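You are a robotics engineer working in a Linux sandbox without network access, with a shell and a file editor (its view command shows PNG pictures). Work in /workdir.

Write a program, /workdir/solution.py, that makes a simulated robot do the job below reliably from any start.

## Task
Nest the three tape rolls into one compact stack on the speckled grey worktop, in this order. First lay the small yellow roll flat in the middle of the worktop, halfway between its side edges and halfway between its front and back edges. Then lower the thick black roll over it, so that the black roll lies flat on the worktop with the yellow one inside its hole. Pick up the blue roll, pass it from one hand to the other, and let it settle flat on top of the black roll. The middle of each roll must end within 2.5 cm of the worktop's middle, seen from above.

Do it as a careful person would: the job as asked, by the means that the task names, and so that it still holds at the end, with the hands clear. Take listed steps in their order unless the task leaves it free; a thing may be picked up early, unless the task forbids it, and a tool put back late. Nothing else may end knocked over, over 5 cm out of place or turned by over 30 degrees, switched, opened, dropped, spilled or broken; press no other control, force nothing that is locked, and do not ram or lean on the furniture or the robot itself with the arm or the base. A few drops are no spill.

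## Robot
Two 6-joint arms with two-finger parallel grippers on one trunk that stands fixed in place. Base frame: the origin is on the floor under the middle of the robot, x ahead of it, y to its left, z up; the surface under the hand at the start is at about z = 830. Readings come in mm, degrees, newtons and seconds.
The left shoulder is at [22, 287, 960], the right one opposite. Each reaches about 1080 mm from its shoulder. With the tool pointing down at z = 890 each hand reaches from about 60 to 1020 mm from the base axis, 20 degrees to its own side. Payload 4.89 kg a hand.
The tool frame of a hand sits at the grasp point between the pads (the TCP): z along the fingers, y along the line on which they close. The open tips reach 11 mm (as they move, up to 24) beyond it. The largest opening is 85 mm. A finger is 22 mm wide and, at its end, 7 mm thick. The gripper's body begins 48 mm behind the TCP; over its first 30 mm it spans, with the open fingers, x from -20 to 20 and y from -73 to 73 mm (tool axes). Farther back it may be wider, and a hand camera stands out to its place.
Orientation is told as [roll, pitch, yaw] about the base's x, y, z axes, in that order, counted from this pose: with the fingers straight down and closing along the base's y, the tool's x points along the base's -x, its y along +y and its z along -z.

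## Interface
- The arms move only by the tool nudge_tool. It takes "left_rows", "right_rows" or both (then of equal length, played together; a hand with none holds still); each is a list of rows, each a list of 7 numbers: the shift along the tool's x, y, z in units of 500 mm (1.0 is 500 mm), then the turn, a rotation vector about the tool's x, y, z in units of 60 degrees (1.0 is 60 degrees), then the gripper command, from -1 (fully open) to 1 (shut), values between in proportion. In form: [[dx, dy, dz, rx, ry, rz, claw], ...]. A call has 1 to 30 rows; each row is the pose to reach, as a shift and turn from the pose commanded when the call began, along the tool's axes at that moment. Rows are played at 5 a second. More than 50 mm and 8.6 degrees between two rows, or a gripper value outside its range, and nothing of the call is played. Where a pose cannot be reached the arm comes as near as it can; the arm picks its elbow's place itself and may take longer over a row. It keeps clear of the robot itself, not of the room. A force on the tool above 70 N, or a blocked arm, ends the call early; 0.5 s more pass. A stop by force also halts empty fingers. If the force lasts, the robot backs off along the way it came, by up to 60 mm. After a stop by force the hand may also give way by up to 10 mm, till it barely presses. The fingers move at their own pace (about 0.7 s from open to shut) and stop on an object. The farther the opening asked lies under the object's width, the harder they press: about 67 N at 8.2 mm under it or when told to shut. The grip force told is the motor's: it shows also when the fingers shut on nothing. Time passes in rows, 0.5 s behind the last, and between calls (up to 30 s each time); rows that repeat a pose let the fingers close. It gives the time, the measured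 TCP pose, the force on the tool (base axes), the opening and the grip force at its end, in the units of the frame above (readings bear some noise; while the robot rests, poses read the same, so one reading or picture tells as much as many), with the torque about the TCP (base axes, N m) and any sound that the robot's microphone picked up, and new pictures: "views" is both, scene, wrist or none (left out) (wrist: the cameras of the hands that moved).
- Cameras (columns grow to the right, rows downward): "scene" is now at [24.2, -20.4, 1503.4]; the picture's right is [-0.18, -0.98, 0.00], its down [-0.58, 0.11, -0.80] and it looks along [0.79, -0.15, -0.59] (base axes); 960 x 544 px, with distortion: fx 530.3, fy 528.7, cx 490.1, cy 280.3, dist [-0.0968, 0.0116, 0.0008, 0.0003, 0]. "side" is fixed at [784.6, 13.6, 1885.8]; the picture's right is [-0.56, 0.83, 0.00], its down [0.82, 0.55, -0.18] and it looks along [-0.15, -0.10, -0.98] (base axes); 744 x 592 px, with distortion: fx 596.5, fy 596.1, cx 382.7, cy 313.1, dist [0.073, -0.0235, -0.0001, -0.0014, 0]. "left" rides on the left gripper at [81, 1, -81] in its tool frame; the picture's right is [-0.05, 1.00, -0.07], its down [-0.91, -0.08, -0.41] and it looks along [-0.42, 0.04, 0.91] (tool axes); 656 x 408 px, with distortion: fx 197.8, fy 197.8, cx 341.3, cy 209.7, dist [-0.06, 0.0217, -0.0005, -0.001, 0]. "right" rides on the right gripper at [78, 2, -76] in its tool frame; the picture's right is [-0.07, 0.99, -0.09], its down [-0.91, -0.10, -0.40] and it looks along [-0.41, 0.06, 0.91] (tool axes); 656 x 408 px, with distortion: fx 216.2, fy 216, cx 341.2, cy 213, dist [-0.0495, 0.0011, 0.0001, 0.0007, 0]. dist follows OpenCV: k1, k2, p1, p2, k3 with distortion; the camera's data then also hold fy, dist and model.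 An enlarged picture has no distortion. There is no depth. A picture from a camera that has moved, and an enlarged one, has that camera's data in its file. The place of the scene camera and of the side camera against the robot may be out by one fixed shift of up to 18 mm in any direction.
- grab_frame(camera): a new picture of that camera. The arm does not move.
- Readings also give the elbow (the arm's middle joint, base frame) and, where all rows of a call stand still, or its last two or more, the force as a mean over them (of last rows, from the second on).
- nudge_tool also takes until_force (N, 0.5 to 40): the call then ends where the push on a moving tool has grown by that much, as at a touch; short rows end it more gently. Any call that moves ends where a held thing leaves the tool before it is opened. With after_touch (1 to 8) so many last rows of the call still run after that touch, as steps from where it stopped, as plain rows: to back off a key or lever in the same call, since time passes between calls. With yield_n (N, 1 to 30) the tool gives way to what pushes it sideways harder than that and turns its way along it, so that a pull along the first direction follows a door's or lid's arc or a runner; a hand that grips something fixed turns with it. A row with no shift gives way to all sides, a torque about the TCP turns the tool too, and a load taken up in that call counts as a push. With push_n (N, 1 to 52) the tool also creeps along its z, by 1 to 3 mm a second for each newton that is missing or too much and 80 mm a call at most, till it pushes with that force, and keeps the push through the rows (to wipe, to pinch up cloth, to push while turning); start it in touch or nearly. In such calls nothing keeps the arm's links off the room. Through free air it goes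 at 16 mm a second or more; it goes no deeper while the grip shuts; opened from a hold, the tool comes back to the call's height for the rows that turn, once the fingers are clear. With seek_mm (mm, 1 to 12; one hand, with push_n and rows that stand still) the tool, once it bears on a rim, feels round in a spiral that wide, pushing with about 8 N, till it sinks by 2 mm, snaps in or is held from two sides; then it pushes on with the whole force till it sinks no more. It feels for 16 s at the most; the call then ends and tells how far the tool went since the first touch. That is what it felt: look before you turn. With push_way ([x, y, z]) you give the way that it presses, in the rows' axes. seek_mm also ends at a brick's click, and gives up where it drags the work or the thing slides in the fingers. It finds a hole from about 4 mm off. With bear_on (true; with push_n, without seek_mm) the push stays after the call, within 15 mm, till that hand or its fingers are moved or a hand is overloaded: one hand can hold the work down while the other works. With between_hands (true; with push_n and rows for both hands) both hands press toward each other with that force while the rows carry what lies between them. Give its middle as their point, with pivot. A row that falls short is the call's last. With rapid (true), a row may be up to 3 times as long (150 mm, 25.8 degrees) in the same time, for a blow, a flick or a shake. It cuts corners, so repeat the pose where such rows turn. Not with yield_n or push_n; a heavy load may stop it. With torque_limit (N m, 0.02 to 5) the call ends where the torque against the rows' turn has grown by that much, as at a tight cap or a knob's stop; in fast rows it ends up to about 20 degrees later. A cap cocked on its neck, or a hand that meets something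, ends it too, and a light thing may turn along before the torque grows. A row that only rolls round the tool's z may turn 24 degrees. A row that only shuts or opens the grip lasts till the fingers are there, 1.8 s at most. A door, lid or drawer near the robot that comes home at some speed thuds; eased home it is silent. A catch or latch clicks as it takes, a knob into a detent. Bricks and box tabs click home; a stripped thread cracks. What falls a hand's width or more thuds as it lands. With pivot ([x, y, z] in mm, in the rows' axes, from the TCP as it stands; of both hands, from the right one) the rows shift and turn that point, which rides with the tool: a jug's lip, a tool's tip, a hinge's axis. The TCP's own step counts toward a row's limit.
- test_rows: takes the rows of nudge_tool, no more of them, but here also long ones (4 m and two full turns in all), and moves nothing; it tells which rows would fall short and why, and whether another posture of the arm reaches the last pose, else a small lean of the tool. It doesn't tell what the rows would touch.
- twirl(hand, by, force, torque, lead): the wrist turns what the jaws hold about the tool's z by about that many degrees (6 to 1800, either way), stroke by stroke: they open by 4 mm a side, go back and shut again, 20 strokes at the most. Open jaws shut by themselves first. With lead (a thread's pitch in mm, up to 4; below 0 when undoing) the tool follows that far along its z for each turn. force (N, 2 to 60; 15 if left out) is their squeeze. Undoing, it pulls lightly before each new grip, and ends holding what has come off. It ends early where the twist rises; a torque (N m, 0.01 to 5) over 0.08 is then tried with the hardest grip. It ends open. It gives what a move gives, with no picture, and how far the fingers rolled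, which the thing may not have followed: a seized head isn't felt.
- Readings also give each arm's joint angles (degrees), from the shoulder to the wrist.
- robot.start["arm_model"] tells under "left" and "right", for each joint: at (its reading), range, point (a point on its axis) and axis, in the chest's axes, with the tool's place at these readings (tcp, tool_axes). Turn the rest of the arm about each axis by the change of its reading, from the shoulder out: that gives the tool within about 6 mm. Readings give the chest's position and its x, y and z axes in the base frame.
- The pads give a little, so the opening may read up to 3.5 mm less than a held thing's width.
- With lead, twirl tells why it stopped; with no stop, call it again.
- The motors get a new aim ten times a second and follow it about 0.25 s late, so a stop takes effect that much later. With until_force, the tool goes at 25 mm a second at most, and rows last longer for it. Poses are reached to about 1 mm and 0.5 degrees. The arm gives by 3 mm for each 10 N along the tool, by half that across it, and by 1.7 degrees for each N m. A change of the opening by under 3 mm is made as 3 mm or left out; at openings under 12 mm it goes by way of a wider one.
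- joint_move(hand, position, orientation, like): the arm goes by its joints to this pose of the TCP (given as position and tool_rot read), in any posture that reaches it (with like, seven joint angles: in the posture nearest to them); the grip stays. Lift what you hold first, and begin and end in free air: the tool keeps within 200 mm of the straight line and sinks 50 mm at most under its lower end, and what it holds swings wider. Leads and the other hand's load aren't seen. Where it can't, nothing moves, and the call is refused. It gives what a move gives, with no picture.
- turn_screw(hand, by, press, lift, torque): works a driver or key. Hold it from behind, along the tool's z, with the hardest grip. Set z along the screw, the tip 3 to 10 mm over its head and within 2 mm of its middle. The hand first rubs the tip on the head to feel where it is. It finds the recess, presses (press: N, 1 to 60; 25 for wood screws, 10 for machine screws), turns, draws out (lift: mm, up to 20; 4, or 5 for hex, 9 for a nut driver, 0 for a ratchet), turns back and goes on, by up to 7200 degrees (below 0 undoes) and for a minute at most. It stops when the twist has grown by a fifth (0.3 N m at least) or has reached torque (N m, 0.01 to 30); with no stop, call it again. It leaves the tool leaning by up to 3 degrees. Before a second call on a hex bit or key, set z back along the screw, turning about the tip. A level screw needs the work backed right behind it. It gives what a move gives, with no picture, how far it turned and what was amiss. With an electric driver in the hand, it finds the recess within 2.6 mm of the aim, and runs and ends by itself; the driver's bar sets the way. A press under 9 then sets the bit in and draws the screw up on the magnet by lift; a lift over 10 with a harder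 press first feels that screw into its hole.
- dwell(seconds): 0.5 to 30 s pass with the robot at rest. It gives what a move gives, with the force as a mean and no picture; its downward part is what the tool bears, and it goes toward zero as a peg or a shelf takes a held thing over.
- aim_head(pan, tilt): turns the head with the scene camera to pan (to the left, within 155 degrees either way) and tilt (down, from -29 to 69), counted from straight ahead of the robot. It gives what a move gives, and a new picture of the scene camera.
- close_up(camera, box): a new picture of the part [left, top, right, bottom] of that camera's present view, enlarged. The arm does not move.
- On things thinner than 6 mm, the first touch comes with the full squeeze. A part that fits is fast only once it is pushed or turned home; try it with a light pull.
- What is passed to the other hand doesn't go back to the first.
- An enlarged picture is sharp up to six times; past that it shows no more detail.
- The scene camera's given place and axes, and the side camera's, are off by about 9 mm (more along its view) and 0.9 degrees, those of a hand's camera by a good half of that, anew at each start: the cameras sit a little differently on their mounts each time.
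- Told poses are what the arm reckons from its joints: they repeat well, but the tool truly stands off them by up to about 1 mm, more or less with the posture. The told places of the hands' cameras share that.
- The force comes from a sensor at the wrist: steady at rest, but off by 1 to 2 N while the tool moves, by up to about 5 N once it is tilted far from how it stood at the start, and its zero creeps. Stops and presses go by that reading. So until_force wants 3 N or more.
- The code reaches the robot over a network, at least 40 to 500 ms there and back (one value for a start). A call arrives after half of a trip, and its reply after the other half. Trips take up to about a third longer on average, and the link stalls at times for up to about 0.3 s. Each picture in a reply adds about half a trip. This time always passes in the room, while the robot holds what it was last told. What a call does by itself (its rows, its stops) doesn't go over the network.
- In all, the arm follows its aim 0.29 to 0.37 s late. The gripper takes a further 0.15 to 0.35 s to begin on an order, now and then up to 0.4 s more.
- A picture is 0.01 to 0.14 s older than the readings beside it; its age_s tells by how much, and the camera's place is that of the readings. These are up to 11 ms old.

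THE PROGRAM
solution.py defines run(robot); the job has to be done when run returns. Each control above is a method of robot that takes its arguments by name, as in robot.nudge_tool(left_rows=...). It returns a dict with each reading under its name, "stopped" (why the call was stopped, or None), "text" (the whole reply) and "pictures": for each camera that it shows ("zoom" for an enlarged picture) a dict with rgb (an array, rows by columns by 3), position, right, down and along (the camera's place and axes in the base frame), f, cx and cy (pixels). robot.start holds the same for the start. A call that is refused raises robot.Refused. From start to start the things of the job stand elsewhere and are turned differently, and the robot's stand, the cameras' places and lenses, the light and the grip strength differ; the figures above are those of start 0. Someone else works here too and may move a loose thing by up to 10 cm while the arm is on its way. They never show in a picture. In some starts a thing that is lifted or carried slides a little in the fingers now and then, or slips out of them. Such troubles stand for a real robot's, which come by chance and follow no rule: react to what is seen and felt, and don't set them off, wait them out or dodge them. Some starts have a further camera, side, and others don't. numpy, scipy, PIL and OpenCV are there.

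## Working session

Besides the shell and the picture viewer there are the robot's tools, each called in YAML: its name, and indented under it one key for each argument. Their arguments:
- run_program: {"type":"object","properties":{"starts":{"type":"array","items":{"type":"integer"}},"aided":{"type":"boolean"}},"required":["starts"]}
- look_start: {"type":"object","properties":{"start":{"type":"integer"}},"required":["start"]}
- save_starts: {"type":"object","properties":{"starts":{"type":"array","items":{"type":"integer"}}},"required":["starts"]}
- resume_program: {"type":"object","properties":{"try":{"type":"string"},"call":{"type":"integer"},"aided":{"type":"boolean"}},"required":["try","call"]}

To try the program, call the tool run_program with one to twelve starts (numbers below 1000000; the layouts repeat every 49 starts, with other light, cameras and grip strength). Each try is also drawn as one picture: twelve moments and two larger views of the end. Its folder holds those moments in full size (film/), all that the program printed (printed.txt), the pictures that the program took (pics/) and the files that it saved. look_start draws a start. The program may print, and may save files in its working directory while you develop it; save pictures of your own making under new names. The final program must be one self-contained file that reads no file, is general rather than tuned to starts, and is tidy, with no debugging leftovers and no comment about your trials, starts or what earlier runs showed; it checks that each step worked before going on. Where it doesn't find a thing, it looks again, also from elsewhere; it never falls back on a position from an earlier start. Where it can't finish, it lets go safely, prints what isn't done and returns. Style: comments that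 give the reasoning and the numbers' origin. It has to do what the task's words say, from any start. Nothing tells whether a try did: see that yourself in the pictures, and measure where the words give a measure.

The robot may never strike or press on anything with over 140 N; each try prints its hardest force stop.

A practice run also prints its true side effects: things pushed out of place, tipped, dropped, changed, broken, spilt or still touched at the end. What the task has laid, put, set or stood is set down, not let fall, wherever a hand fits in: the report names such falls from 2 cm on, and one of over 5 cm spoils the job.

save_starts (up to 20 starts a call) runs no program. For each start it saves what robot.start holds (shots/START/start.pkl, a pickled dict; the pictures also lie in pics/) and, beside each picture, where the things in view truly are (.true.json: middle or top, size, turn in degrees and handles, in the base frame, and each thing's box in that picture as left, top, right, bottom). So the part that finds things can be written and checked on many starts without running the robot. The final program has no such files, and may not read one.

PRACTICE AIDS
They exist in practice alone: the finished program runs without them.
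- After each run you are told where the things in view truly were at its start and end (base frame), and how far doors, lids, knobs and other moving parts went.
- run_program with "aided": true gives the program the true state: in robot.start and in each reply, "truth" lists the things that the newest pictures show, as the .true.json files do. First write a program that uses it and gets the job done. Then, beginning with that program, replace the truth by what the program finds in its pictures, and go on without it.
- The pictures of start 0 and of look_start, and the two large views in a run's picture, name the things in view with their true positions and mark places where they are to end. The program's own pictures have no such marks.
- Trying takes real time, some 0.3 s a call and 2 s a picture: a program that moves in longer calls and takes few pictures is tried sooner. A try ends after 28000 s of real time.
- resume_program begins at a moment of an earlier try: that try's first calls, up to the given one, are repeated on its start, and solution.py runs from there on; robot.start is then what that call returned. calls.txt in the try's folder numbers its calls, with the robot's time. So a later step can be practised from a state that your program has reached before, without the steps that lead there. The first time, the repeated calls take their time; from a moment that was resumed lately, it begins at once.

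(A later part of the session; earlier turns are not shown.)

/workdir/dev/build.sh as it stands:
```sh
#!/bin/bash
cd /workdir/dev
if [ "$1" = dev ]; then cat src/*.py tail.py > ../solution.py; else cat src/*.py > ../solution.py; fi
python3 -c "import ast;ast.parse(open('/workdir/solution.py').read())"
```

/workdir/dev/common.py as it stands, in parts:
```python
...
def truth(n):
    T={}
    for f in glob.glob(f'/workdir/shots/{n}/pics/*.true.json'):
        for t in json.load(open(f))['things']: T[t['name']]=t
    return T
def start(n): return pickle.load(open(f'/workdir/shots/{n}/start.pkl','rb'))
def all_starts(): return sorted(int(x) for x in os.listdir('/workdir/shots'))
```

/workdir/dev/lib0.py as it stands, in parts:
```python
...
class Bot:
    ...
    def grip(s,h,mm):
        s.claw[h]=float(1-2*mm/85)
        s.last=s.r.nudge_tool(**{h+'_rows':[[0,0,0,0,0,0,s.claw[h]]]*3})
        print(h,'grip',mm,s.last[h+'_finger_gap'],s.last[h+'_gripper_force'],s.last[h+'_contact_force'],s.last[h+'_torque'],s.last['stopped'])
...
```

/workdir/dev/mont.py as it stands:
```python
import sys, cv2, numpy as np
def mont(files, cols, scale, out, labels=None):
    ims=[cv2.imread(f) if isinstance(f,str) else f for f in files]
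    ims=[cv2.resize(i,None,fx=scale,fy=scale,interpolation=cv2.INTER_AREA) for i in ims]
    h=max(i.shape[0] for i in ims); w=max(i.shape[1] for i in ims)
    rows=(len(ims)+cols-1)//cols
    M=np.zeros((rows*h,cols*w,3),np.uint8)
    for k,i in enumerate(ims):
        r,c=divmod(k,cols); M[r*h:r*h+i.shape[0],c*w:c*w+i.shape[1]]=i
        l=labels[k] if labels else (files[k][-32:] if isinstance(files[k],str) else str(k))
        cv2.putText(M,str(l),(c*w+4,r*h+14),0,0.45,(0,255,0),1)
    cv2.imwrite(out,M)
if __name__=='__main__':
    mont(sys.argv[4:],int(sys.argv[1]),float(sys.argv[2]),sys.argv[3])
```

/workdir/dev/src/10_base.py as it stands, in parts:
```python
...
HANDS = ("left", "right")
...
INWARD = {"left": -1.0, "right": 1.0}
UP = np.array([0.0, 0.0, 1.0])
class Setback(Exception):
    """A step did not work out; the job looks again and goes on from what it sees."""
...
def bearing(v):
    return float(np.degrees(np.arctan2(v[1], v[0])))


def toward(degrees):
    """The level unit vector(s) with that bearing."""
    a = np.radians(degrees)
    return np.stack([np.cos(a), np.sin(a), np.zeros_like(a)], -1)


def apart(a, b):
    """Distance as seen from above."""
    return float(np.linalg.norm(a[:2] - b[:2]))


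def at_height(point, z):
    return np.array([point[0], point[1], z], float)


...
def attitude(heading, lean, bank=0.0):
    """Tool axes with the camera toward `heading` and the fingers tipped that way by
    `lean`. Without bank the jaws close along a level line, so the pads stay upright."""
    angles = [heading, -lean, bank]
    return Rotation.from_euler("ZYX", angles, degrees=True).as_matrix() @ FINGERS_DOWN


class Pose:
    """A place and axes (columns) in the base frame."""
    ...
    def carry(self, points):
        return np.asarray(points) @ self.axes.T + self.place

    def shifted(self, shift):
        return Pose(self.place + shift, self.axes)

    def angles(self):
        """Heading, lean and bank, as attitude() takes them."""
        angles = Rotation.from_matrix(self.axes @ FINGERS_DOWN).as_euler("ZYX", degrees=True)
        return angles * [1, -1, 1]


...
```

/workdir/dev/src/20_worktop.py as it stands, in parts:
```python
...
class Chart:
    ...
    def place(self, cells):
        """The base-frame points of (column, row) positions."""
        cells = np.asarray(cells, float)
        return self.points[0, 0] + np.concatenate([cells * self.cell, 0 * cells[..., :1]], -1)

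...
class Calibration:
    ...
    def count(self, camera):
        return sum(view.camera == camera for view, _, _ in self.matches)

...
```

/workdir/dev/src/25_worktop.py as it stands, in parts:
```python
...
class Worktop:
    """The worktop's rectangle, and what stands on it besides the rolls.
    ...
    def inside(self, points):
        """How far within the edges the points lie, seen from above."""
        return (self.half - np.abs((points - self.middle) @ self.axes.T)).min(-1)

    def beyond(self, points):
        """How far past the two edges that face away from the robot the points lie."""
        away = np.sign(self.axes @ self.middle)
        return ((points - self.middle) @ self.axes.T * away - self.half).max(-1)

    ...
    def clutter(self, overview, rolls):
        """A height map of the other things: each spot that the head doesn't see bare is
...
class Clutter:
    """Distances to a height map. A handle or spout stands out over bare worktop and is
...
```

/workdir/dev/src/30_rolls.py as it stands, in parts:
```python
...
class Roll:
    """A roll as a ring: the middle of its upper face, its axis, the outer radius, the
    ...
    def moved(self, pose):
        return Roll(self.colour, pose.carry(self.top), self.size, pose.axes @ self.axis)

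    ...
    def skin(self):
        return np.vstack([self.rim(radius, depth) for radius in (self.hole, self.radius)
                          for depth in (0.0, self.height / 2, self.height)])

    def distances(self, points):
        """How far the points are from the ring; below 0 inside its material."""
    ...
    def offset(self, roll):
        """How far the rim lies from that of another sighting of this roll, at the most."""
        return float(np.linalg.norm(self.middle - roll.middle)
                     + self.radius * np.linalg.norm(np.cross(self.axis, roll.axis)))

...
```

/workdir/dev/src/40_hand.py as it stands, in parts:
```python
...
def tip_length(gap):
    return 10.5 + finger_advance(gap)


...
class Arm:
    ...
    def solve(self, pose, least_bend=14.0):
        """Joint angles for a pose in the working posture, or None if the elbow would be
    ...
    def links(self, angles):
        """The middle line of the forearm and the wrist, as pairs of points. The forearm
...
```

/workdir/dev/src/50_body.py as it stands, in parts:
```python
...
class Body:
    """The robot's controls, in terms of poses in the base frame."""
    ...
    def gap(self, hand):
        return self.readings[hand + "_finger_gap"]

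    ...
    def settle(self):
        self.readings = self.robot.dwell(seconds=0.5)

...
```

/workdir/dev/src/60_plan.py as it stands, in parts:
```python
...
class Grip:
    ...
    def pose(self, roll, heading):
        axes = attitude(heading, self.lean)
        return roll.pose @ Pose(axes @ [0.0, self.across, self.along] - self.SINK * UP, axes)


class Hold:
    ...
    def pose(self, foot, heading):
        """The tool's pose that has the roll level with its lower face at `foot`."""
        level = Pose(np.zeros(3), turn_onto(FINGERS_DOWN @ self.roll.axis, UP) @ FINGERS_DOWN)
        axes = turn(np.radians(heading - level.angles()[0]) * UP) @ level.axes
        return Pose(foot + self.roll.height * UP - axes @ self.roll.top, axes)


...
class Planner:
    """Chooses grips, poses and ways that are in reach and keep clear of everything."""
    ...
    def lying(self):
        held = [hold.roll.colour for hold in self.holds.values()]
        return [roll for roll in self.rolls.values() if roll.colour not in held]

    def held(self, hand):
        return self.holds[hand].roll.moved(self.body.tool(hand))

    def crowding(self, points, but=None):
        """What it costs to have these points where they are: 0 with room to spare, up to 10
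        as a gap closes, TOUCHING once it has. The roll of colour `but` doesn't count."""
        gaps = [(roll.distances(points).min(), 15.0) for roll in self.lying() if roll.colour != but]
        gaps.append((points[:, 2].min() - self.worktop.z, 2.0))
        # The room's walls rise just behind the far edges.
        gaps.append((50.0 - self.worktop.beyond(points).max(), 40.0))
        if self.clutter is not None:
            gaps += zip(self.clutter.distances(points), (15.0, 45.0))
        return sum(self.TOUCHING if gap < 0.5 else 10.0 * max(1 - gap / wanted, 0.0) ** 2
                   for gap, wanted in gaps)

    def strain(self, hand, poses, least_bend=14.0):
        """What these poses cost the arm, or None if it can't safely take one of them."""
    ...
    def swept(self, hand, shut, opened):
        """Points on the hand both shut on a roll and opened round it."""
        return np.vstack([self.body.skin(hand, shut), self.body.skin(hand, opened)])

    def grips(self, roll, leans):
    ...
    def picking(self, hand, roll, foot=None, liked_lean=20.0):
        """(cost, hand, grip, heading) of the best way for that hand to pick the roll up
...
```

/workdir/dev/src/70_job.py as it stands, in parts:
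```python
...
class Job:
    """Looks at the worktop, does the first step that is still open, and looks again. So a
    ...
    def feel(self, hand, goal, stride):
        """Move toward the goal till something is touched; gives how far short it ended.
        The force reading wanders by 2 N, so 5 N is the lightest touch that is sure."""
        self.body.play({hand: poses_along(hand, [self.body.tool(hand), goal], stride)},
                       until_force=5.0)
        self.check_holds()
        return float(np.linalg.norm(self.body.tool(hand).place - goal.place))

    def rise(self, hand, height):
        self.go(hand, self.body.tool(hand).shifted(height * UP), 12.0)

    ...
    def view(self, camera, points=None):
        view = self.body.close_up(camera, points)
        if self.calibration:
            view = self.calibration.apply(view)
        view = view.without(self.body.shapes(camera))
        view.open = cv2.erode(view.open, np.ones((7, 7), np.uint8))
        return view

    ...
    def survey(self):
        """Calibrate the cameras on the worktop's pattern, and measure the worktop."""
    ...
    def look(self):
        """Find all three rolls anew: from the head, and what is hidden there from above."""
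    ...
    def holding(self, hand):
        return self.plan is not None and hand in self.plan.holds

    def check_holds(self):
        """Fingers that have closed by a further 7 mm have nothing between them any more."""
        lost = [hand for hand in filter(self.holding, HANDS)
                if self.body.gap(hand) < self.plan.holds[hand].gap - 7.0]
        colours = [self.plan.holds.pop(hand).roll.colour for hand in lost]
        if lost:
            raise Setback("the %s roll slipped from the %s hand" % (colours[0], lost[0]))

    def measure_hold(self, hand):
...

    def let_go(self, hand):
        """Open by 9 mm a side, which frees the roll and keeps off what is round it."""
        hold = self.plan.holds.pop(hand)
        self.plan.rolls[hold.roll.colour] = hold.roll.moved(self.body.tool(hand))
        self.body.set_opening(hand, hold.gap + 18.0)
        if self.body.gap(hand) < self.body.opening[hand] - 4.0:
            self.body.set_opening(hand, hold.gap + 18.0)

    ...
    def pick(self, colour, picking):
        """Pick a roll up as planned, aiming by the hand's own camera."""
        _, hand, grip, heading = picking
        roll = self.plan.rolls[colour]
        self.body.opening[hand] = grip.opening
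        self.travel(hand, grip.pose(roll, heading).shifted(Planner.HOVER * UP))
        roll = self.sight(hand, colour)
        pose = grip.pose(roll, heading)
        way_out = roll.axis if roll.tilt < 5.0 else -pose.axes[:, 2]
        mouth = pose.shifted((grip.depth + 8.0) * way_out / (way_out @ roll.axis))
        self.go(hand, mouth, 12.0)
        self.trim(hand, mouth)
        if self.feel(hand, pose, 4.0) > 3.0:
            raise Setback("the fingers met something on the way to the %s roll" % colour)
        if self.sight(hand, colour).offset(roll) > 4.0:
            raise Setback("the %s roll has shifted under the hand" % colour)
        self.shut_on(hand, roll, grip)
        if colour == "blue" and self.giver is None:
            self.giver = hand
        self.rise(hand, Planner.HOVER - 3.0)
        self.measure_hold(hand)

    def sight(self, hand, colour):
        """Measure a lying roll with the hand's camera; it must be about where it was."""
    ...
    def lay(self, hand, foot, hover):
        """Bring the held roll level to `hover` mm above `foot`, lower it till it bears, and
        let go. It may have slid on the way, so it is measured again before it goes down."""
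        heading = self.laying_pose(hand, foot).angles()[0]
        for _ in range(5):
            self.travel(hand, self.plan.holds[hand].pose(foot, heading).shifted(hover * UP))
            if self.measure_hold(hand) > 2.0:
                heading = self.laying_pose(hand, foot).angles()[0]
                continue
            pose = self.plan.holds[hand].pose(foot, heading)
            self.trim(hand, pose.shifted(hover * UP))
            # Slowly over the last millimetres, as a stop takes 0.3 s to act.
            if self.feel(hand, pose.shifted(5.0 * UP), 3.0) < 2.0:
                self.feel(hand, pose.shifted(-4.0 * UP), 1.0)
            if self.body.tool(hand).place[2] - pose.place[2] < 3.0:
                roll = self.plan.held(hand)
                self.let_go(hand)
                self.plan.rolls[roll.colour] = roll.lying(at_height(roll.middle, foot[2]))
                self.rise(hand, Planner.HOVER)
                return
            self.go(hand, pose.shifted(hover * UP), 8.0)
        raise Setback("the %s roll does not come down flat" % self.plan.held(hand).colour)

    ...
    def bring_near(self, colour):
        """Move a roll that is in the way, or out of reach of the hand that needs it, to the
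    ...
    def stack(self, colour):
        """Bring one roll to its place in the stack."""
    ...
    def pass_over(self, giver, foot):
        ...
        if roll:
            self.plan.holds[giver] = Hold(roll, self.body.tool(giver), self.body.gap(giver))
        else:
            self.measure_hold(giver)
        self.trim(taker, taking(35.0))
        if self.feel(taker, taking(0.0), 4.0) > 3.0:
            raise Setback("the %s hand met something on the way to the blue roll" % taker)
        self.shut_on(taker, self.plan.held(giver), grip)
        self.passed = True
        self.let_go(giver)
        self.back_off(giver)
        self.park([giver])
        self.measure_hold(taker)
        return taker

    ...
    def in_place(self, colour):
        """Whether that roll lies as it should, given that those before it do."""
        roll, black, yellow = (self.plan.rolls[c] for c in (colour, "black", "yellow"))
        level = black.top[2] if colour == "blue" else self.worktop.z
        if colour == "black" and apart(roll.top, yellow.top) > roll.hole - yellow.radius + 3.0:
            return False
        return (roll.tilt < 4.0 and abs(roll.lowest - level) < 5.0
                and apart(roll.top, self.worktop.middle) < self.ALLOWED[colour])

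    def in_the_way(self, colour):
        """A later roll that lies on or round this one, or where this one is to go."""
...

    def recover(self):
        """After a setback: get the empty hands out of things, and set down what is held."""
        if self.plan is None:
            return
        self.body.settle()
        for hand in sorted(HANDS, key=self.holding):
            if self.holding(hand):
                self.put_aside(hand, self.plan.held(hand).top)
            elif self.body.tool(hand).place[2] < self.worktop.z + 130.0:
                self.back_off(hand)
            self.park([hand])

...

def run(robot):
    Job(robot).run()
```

View /workdir/runs/008_start19/film.png

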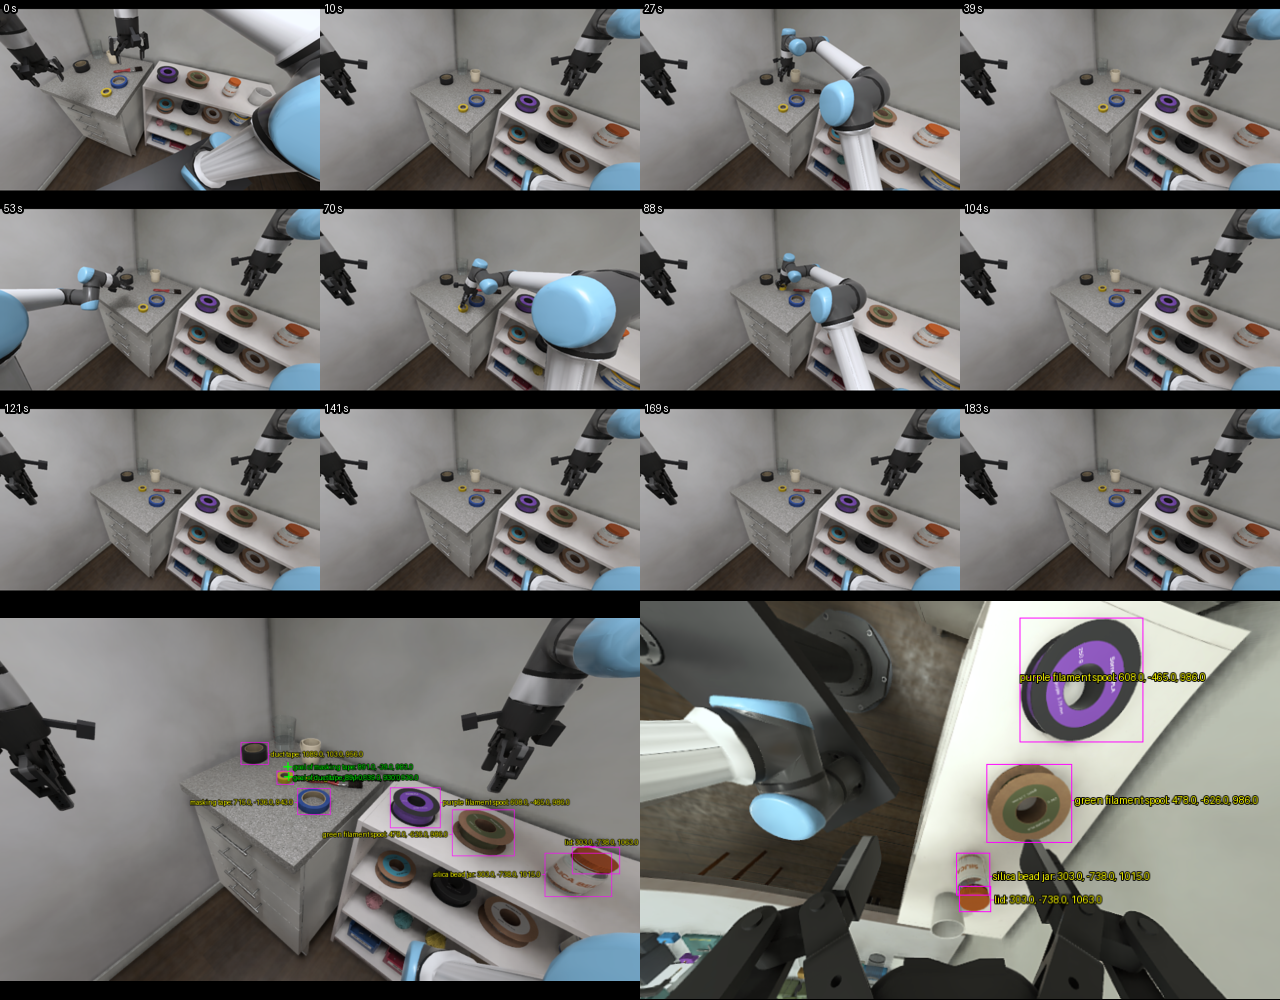

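```bash
cd /workdir/dev; cat ld.py common.py; cat > t10.py <<'E'
from ld import *
import pickle
L=pickle.load(open('../runs/008_start19/L.pkl','rb'))
w=L[-1]['w']
W=Worktop.__new__(Worktop); W.__dict__.update(w)
class R: pass
r=R(); r.start=pickle.load(open('../shots/19/start.pkl','rb'))
B=Body(r); P=Planner(B,W)
for e in L[-3:]: P.rolls[e['colour']]=Roll(e['colour'],*e['res'])
roll=P.rolls['black']; print(roll, W.inside(roll.top), W.beyond(roll.top))
for hand in HANDS:
  print(hand,P.picking(hand,roll,None))
hand='left'
for g in P.grips(roll,range(20,71,10)):
    out=[]
    for sw in (-40,-25,-12,3,12,25,40,55):
        h=bearing(roll.top-B.arms[hand].shoulder)+INWARD[hand]*sw
        p=g.pose(roll,h)
        a=B.arms[hand].solve(p,5.0)
        s=P.strain(hand,[p.shifted(45*UP),p])
        c=P.crowding(p.carry(P.swept(hand,g.gap,g.opening)),'black')
        own=roll.distances(p.carry(B.skin(hand,g.opening))).min()
        out.append('%s/%s/%.0f'%('--' if a is None else '%2.0f'%a[2],'-' if s is None else '%.0f'%s,c))
    print(g.side,g.lean,'own %.1f'%own,out)
E
python3 t10.py
```

```text
import glob,pickle,time
from mont import mont
from common import truth
exec(compile(''.join(open(f).read() for f in sorted(glob.glob('/workdir/dev/src/*.py'))),'sol','exec'))
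np.set_printoptions(precision=1,suppress=True,linewidth=170)
import pickle, json, glob, os, numpy as np
def truth(n):
    T={}
    for f in glob.glob(f'/workdir/shots/{n}/pics/*.true.json'):
        for t in json.load(open(f))['things']: T[t['name']]=t
    return T
def start(n): return pickle.load(open(f'/workdir/shots/{n}/start.pkl','rb'))
def all_starts(): return sorted(int(x) for x in os.listdir('/workdir/shots'))
black roll at [1089.4  102.7  955. ], tilted 0 deg 79.24403695767333 -79.24403695767333
left None
right None
1 20 own 9.9 ['--/-/0', '--/-/0', '--/-/0', '--/-/0', '--/-/0', '--/-/0', '--/-/0', '--/-/0']
1 30 own 9.2 ['--/-/0', '--/-/0', '--/-/0', '--/-/0', '--/-/0', '--/-/0', '--/-/0', '--/-/0']
1 40 own 6.9 ['--/-/0', '--/-/0', '--/-/0', '--/-/0', '--/-/0', '--/-/0', '--/-/0', '--/-/0']
1 50 own 3.5 ['--/-/0', '--/-/0', '--/-/0', '--/-/0', '17/-/0', '17/-/0', '--/-/0', '--/-/2']
1 60 own -1.6 ['--/-/0', '--/-/0', '--/-/0', '--/-/0', '26/-/0', '26/-/0', '15/-/0', '--/-/6']
1 70 own -3.9 ['--/-/0', '--/-/0', '--/-/0', '--/-/0', '--/-/0', '20/-/0', '--/-/0', '--/-/100']
-1 20 own 9.9 ['--/-/0', '--/-/0', '--/-/0', '--/-/1', '--/-/2', '--/-/4', '--/-/7', '--/-/100']
-1 30 own 9.2 ['--/-/0', '--/-/0', '--/-/0', '--/-/0', '--/-/1', '--/-/4', '--/-/9', '--/-/100']
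-1 40 own 6.9 ['--/-/0', '--/-/0', '--/-/0', '--/-/0', '--/-/1', '--/-/4', '--/-/100', '--/-/100']
-1 50 own 3.5 ['--/-/0', '--/-/0', '--/-/0', '--/-/0', '--/-/0', '--/-/3', '--/-/100', '--/-/100']
-1 60 own -1.6 ['--/-/0', '--/-/0', '--/-/0', '18/-/0', '--/-/0', '--/-/3', '--/-/100', '--/-/100']
-1 70 own -3.9 ['--/-/0', '--/-/0', '--/-/0', '--/-/0', '--/-/0', '--/-/2', '--/-/100', '--/-/100']
```

```bash
cd /workdir/dev; cat > t11.py <<'E'
from ld import *
from common import all_starts
import pickle
class R: pass
r=R(); r.start=pickle.load(open('../shots/19/start.pkl','rb'))
B=Body(r)
D={}
for n in all_starts():
    T=truth(n)
    for k in ('insulating tape','duct tape','masking tape'):
        if k in T: D.setdefault(k,[]).append(round(min(apart(np.array(T[k]['centre'],float),B.arms[h].shoulder) for h in HANDS)))
for k in D: print(k,sorted(D[k])[-14:])
for hand in HANDS:
  arm=B.arms[hand]
  for z in (850,980):
    for lean in (40,50,60,70):
        out=[]
        for sw in (-25,-12,3,12,25,40):
            best=None
            for d in range(960,1200,5):
                b=15*INWARD[hand]
                axes=attitude(b+INWARD[hand]*sw,lean)
                tip=at_height(arm.shoulder+d*toward(b),z)
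                p=Pose(tip-axes@[-11,0,tip_length(0)],axes)
                a=arm.solve(p,12.0)
                if a is not None: best=(d,int(a[4]),int(arm.links(a)[1:].reshape(-1,3)[:,2].min()-55-z))
            out.append(best)
        print(hand,z,lean,out)
E
python3 t11.py
```

```text
insulating tape [844, 844, 847, 847, 854, 868, 890, 894, 937, 949, 969, 974, 986, 989]
duct tape [914, 921, 925, 927, 947, 947, 953, 964, 999, 1000, 1013, 1018, 1020, 1020]
masking tape [689, 690, 694, 704, 706, 713, 714, 714, 742, 746, 752, 752, 789, 815]
left 850 40 [None, None, (1060, 82, 92), (1055, 75, 94), (1045, 66, 100), (1025, 58, 112)]
left 850 50 [None, None, (1080, 80, 48), (1080, 72, 50), (1070, 61, 56), (1045, 50, 69)]
left 850 60 [None, None, None, (1090, 69, 3), (1080, 56, 7), (1055, 42, 20)]
left 850 70 [None, None, None, (1090, 67, -46), (1075, 51, -43), (1050, 36, -35)]
left 980 40 [None, None, (1045, 82, 92), (1040, 75, 94), (1030, 66, 100), (1005, 58, 113)]
left 980 50 [None, None, (1075, 80, 48), (1070, 72, 50), (1060, 61, 56), (1035, 50, 69)]
left 980 60 [None, None, None, (1090, 69, 3), (1075, 56, 7), (1050, 42, 20)]
left 980 70 [None, None, None, (1095, 67, -46), (1080, 52, -43), (1050, 36, -35)]
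right 850 40 [None, None, (1060, 82, 92), (1055, 75, 94), (1045, 66, 100), (1025, 58, 112)]
right 850 50 [None, None, (1080, 80, 48), (1080, 72, 50), (1070, 61, 56), (1045, 50, 69)]
right 850 60 [None, None, None, (1090, 69, 3), (1080, 56, 7), (1055, 42, 19)]
right 850 70 [None, None, None, (1090, 67, -46), (1075, 51, -43), (1050, 36, -35)]
right 980 40 [None, None, (1045, 82, 92), (1040, 75, 94), (1030, 66, 100), (1005, 58, 113)]
right 980 50 [None, None, (1075, 80, 48), (1070, 72, 50), (1060, 61, 56), (1035, 50, 69)]
right 980 60 [None, None, None, (1090, 69, 3), (1075, 56, 7), (1050, 42, 20)]
right 980 70 [None, None, None, (1095, 67, -46), (1080, 52, -43), (1050, 36, -35)]
```

```bash
cd /workdir/dev; python3 - <<'E'
p='src/70_job.py'
s=open(p).read()
def rep(a,b):
    global s
    assert s.count(a)==1,(s.count(a),a)
    s=s.replace(a,b)
rep('''        lost = [hand for hand in filter(self.holding, HANDS)
                if self.body.gap(hand) < self.plan.holds[hand].gap - 7.0]
        colours = [self.plan.holds.pop(hand).roll.colour for hand in lost]
        if lost:
            raise Setback("the %s roll slipped from the %s hand" % (colours[0], lost[0]))
''','''        lost = [self.plan.release(hand) for hand in filter(self.holding, HANDS)
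                if self.body.gap(hand) < self.plan.holds[hand].gap - 7.0]
        if lost:
            raise Setback("the %s roll has slipped from the fingers" % lost[0].roll.colour)
''')
rep('''    def let_go(self, hand):
        """Open by 9 mm a side, which frees the roll and keeps off what is round it."""
        hold = self.plan.holds.pop(hand)
        self.plan.rolls[hold.roll.colour] = hold.roll.moved(self.body.tool(hand))
''','''    def let_go(self, hand, level=None):
        """Open by 9 mm a side, which frees the roll and keeps off what is round it."""
        hold = self.plan.release(hand, level)
''')
rep('''        roll = self.sight(hand, colour)
        pose = grip.pose(roll, heading)
''','''        if self.sight(hand, colour).offset(roll) > 8.0:
            raise Setback("the %s roll has been moved" % colour)
        roll = self.plan.rolls[colour]
        pose = grip.pose(roll, heading)
''')
rep('''                roll = self.plan.held(hand)
                self.let_go(hand)
                self.plan.rolls[roll.colour] = roll.lying(at_height(roll.middle, foot[2]))
                self.rise(hand, Planner.HOVER)
                return
''','''                self.let_go(hand, foot[2])
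                return self.rise(hand, Planner.HOVER)
''')
rep('''        self.passed = True
        self.let_go(giver)
''','''        self.let_go(giver)
        self.check_holds()
        self.passed = True
''')
rep('''            return False
        return (roll.tilt < 4.0''','''            return False
        if colour == "blue" and not (self.passed and apart(roll.top, black.top) < 12.0):
            return False
        return (roll.tilt < 4.0''')
a=s.index('    def recover(self):'); b=s.index('def run(robot):')
s=s[:a]+'''    def set_down(self, hand):
        """The last resort: lower the roll on the spot, as it hangs, till it bears."""
        tool = self.body.tool(hand)
        self.feel(hand, Pose(at_height(tool.place, self.worktop.z + 15.0), tool.axes), 3.0)
        self.let_go(hand)

    def recover(self):
        """After a setback: get the empty hands out of things, and set down what is held."""
        self.body.settle()
        self.attempt(self.check_holds)
        for hand in sorted(HANDS, key=self.holding):
            if self.holding(hand):
                self.attempt(self.put_aside, hand, self.plan.held(hand).top)
            if self.holding(hand):
                self.attempt(self.set_down, hand)
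            if self.plan and self.body.tool(hand).place[2] < self.worktop.z + 130.0:
                self.attempt(self.back_off, hand)
            self.attempt(self.park, [hand])

    def attempt(self, step, *arguments):
        """Do one step; tells whether it went through. A fit to a picture with nothing
        useful in it ends in one of the numerical errors."""
        try:
            step(*arguments)
        except (Setback, self.robot.Refused, ValueError, cv2.error) as setback:
            print("setback:", setback)
            return False
        return True

    def advance(self):
        """See how things stand, and do the first step that is still open."""
        if self.plan is None:
            self.survey()
        self.look()
        self.open_steps = list(itertools.dropwhile(self.in_place, self.ALLOWED))
        if self.open_steps:
            obstacle = self.in_the_way(self.open_steps[0])
            if obstacle:
                self.bring_near(obstacle)
            else:
                self.stack(self.open_steps[0])

    def run(self):
        for _ in range(self.ROUNDS):
            if not self.attempt(self.advance):
                self.recover()
            if not self.open_steps:
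                print("done; off the middle by", ", ".join(
                    "%.0f mm (%s)" % (apart(roll.top, self.worktop.middle), roll.colour)
                    for roll in self.plan.rolls.values()))
                return
        print("not done: not seen in place is the %s roll" % " and the ".join(self.open_steps))


'''+s[b:]
open(p,'w').write(s)

p='src/60_plan.py'
s=open(p).read()
rep('''    def crowding(self, points, but=None):''','''    def release(self, hand, level=None):
        """Note that the hand holds its roll no more. Till it is seen again, the roll is
        taken to lie straight below, at that level or else on the worktop."""
        roll = self.held(hand)
        self.rolls[roll.colour] = roll.lying(at_height(roll.middle, level or self.worktop.z))
        return self.holds.pop(hand)

    def crowding(self, points, but=None):''')
open(p,'w').write(s)

p='src/20_worktop.py'
s=open(p).read()
open(p,'w').write(s)
E
cat > tail.py <<'E'


# ---- dev only: logging against the truth
import pickle, time, traceback, builtins
_N={'yellow':'insulating tape','black':'duct tape','blue':'masking tape'}
_TXT=[]
def _log(*a): _TXT.append(' '.join(map(str,a)))
def print(*a): _log(*a); builtins.print(*a)
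class _Spy:
    def __init__(s,r): s._r=r; s.start=r.start; s.Refused=r.Refused; s.T={}; s.n=0; s.upd(r.start,'start')
    def upd(s,r,name):
        for t in r.get('truth',[]): s.T[t['name']]=t
        if r.get('stopped'): _log('   #%d STOP'%s.n,r['stopped'][:110],r.get('left_contact_force'),r.get('right_contact_force'))
        for l in r.get('text','').splitlines():
            if 'sound' in l or 'thud' in l: _log('   #%d'%s.n,l[:200])
    def __getattr__(s,name):
        f=getattr(s._r,name)
        def g(**k):
            s.n+=1; r=f(**k); s.upd(r,name); return r
        return g
_LOG=[];_STATE=[]
def _wrap(cls,name,show):
    f=getattr(cls,name)
    def g(self,*a,**k):
        t=time.process_time(); r=f(self,*a,**k); show(self,a,r,time.process_time()-t); return r
    setattr(cls,name,g)
def _extra(spy): pass
def run(robot):
    np.set_printoptions(precision=1,suppress=True)
    spy=_Spy(robot)
    def fit(s,a,r,t): s.q=max(getattr(s,'q',0),r[1])
    _wrap(RollFinder,'fit',fit)
    for nm in ('confirm','flat','askew','gripped'):
        def show(s,a,r,t,nm=nm):
            T=spy.T.get(_N[s.colour]); e=''
            if T: e='true %s t%d'%(T['centre'],T['tilt'])+(' ERR %s %.1f'%(r.middle-T['centre'],r.tilt-T['tilt']) if r else '')
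            _log('   #%d %s %s %s q%.2f'%(spy.n,nm,s.view.camera,s.colour,getattr(s,'q',0)),'None' if r is None else '%s t%.1f %s'%(r.middle,r.tilt,r.size),e,'%.1fs'%t); s.q=0
            _LOG.append(dict(n=spy.n,kind=nm,colour=s.colour,view=dict(s.view.__dict__,told=s.view.told.__dict__,pose=s.view.pose.__dict__),exp=(a[0].top,a[0].size,a[0].axis),tool=a[1].__dict__ if nm=='gripped' else None,
                 others=[(o.colour,o.top,o.size,o.axis) for o in s.others],res=r and (r.top,r.size,r.axis),T=T,w={k:getattr(s.worktop,k) for k in ('z','middle','axes','half')}))
        _wrap(RollFinder,nm,show)
    _wrap(Planner,'picking',lambda s,a,r,t:_log('   picking',a[0],a[1].colour,r and '%.1f side %d lean %d depth %.0f head %.0f'%(r[0],r[2].side,r[2].lean,r[2].depth,r[3]),'%.1fs'%t))
    _wrap(Planner,'meeting',lambda s,a,r,t:_log('   meeting',r[0].place,r[0].angles(),'side %d lean %d head %.0f'%(r[1].side,r[1].lean,r[2]),'%.1fs'%t))
    _wrap(Job,'laying_pose',lambda s,a,r,t:_log('   laying',a[0],r.place,r.angles(),'%.1fs'%t))
    _wrap(Job,'shut_on',lambda s,a,r,t:_log('   #%d shut'%spy.n,a[0],a[1].colour,'gap %.1f exp %.1f'%(s.body.gap(a[0]),a[2].gap),s.body.readings[a[0]+'_contact_force'],s.body.readings[a[0]+'_torque']))
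    _wrap(Job,'survey',lambda s,a,r,t:_log('   survey filled %.2f spilled %.3f'%(s.worktop.filled,s.worktop.spilled),[len(m[1]) for m in s.calibration.matches]))
    init=Clutter.__init__
    def cinit(s,*a): init(s,*a); s.args=a
    Clutter.__init__=cinit
    _wrap(Job,'look',lambda s,a,r,t:_STATE.append(dict(n=spy.n,w={k:getattr(s.worktop,k) for k in ('z','middle','axes','half')},clutter=s.plan.clutter.args,rolls={c:(o.top,o.size,o.axis) for c,o in s.plan.rolls.items()},T=dict(spy.T))))
    _extra(spy)
    try: Job(spy).run()
    except Exception: print(traceback.format_exc())
    pickle.dump(_LOG,open('L.pkl','wb')); pickle.dump((robot.start,_STATE),open('P.pkl','wb')); open('log.txt','w').write('\n'.join(_TXT)+'\n')
E
./build.sh dev; df -h /workdir | tail -1; du -sh ../runs/008_start0; grep -n "findHomography" -A2 src/20_worktop.py
```

```text
/dev/vda        252G  2.6G   79G   4% /
55M	../runs/008_start0
67:    _, agree = cv2.findHomography(pairs[:, :2], pairs[:, 2:], cv2.RANSAC, 0.8)
68-    pairs = pairs[agree.ravel() > 0]
69-    return view.project(chart.place(pairs[:, :2])), overview.project(chart.place(pairs[:, 2:]))
```

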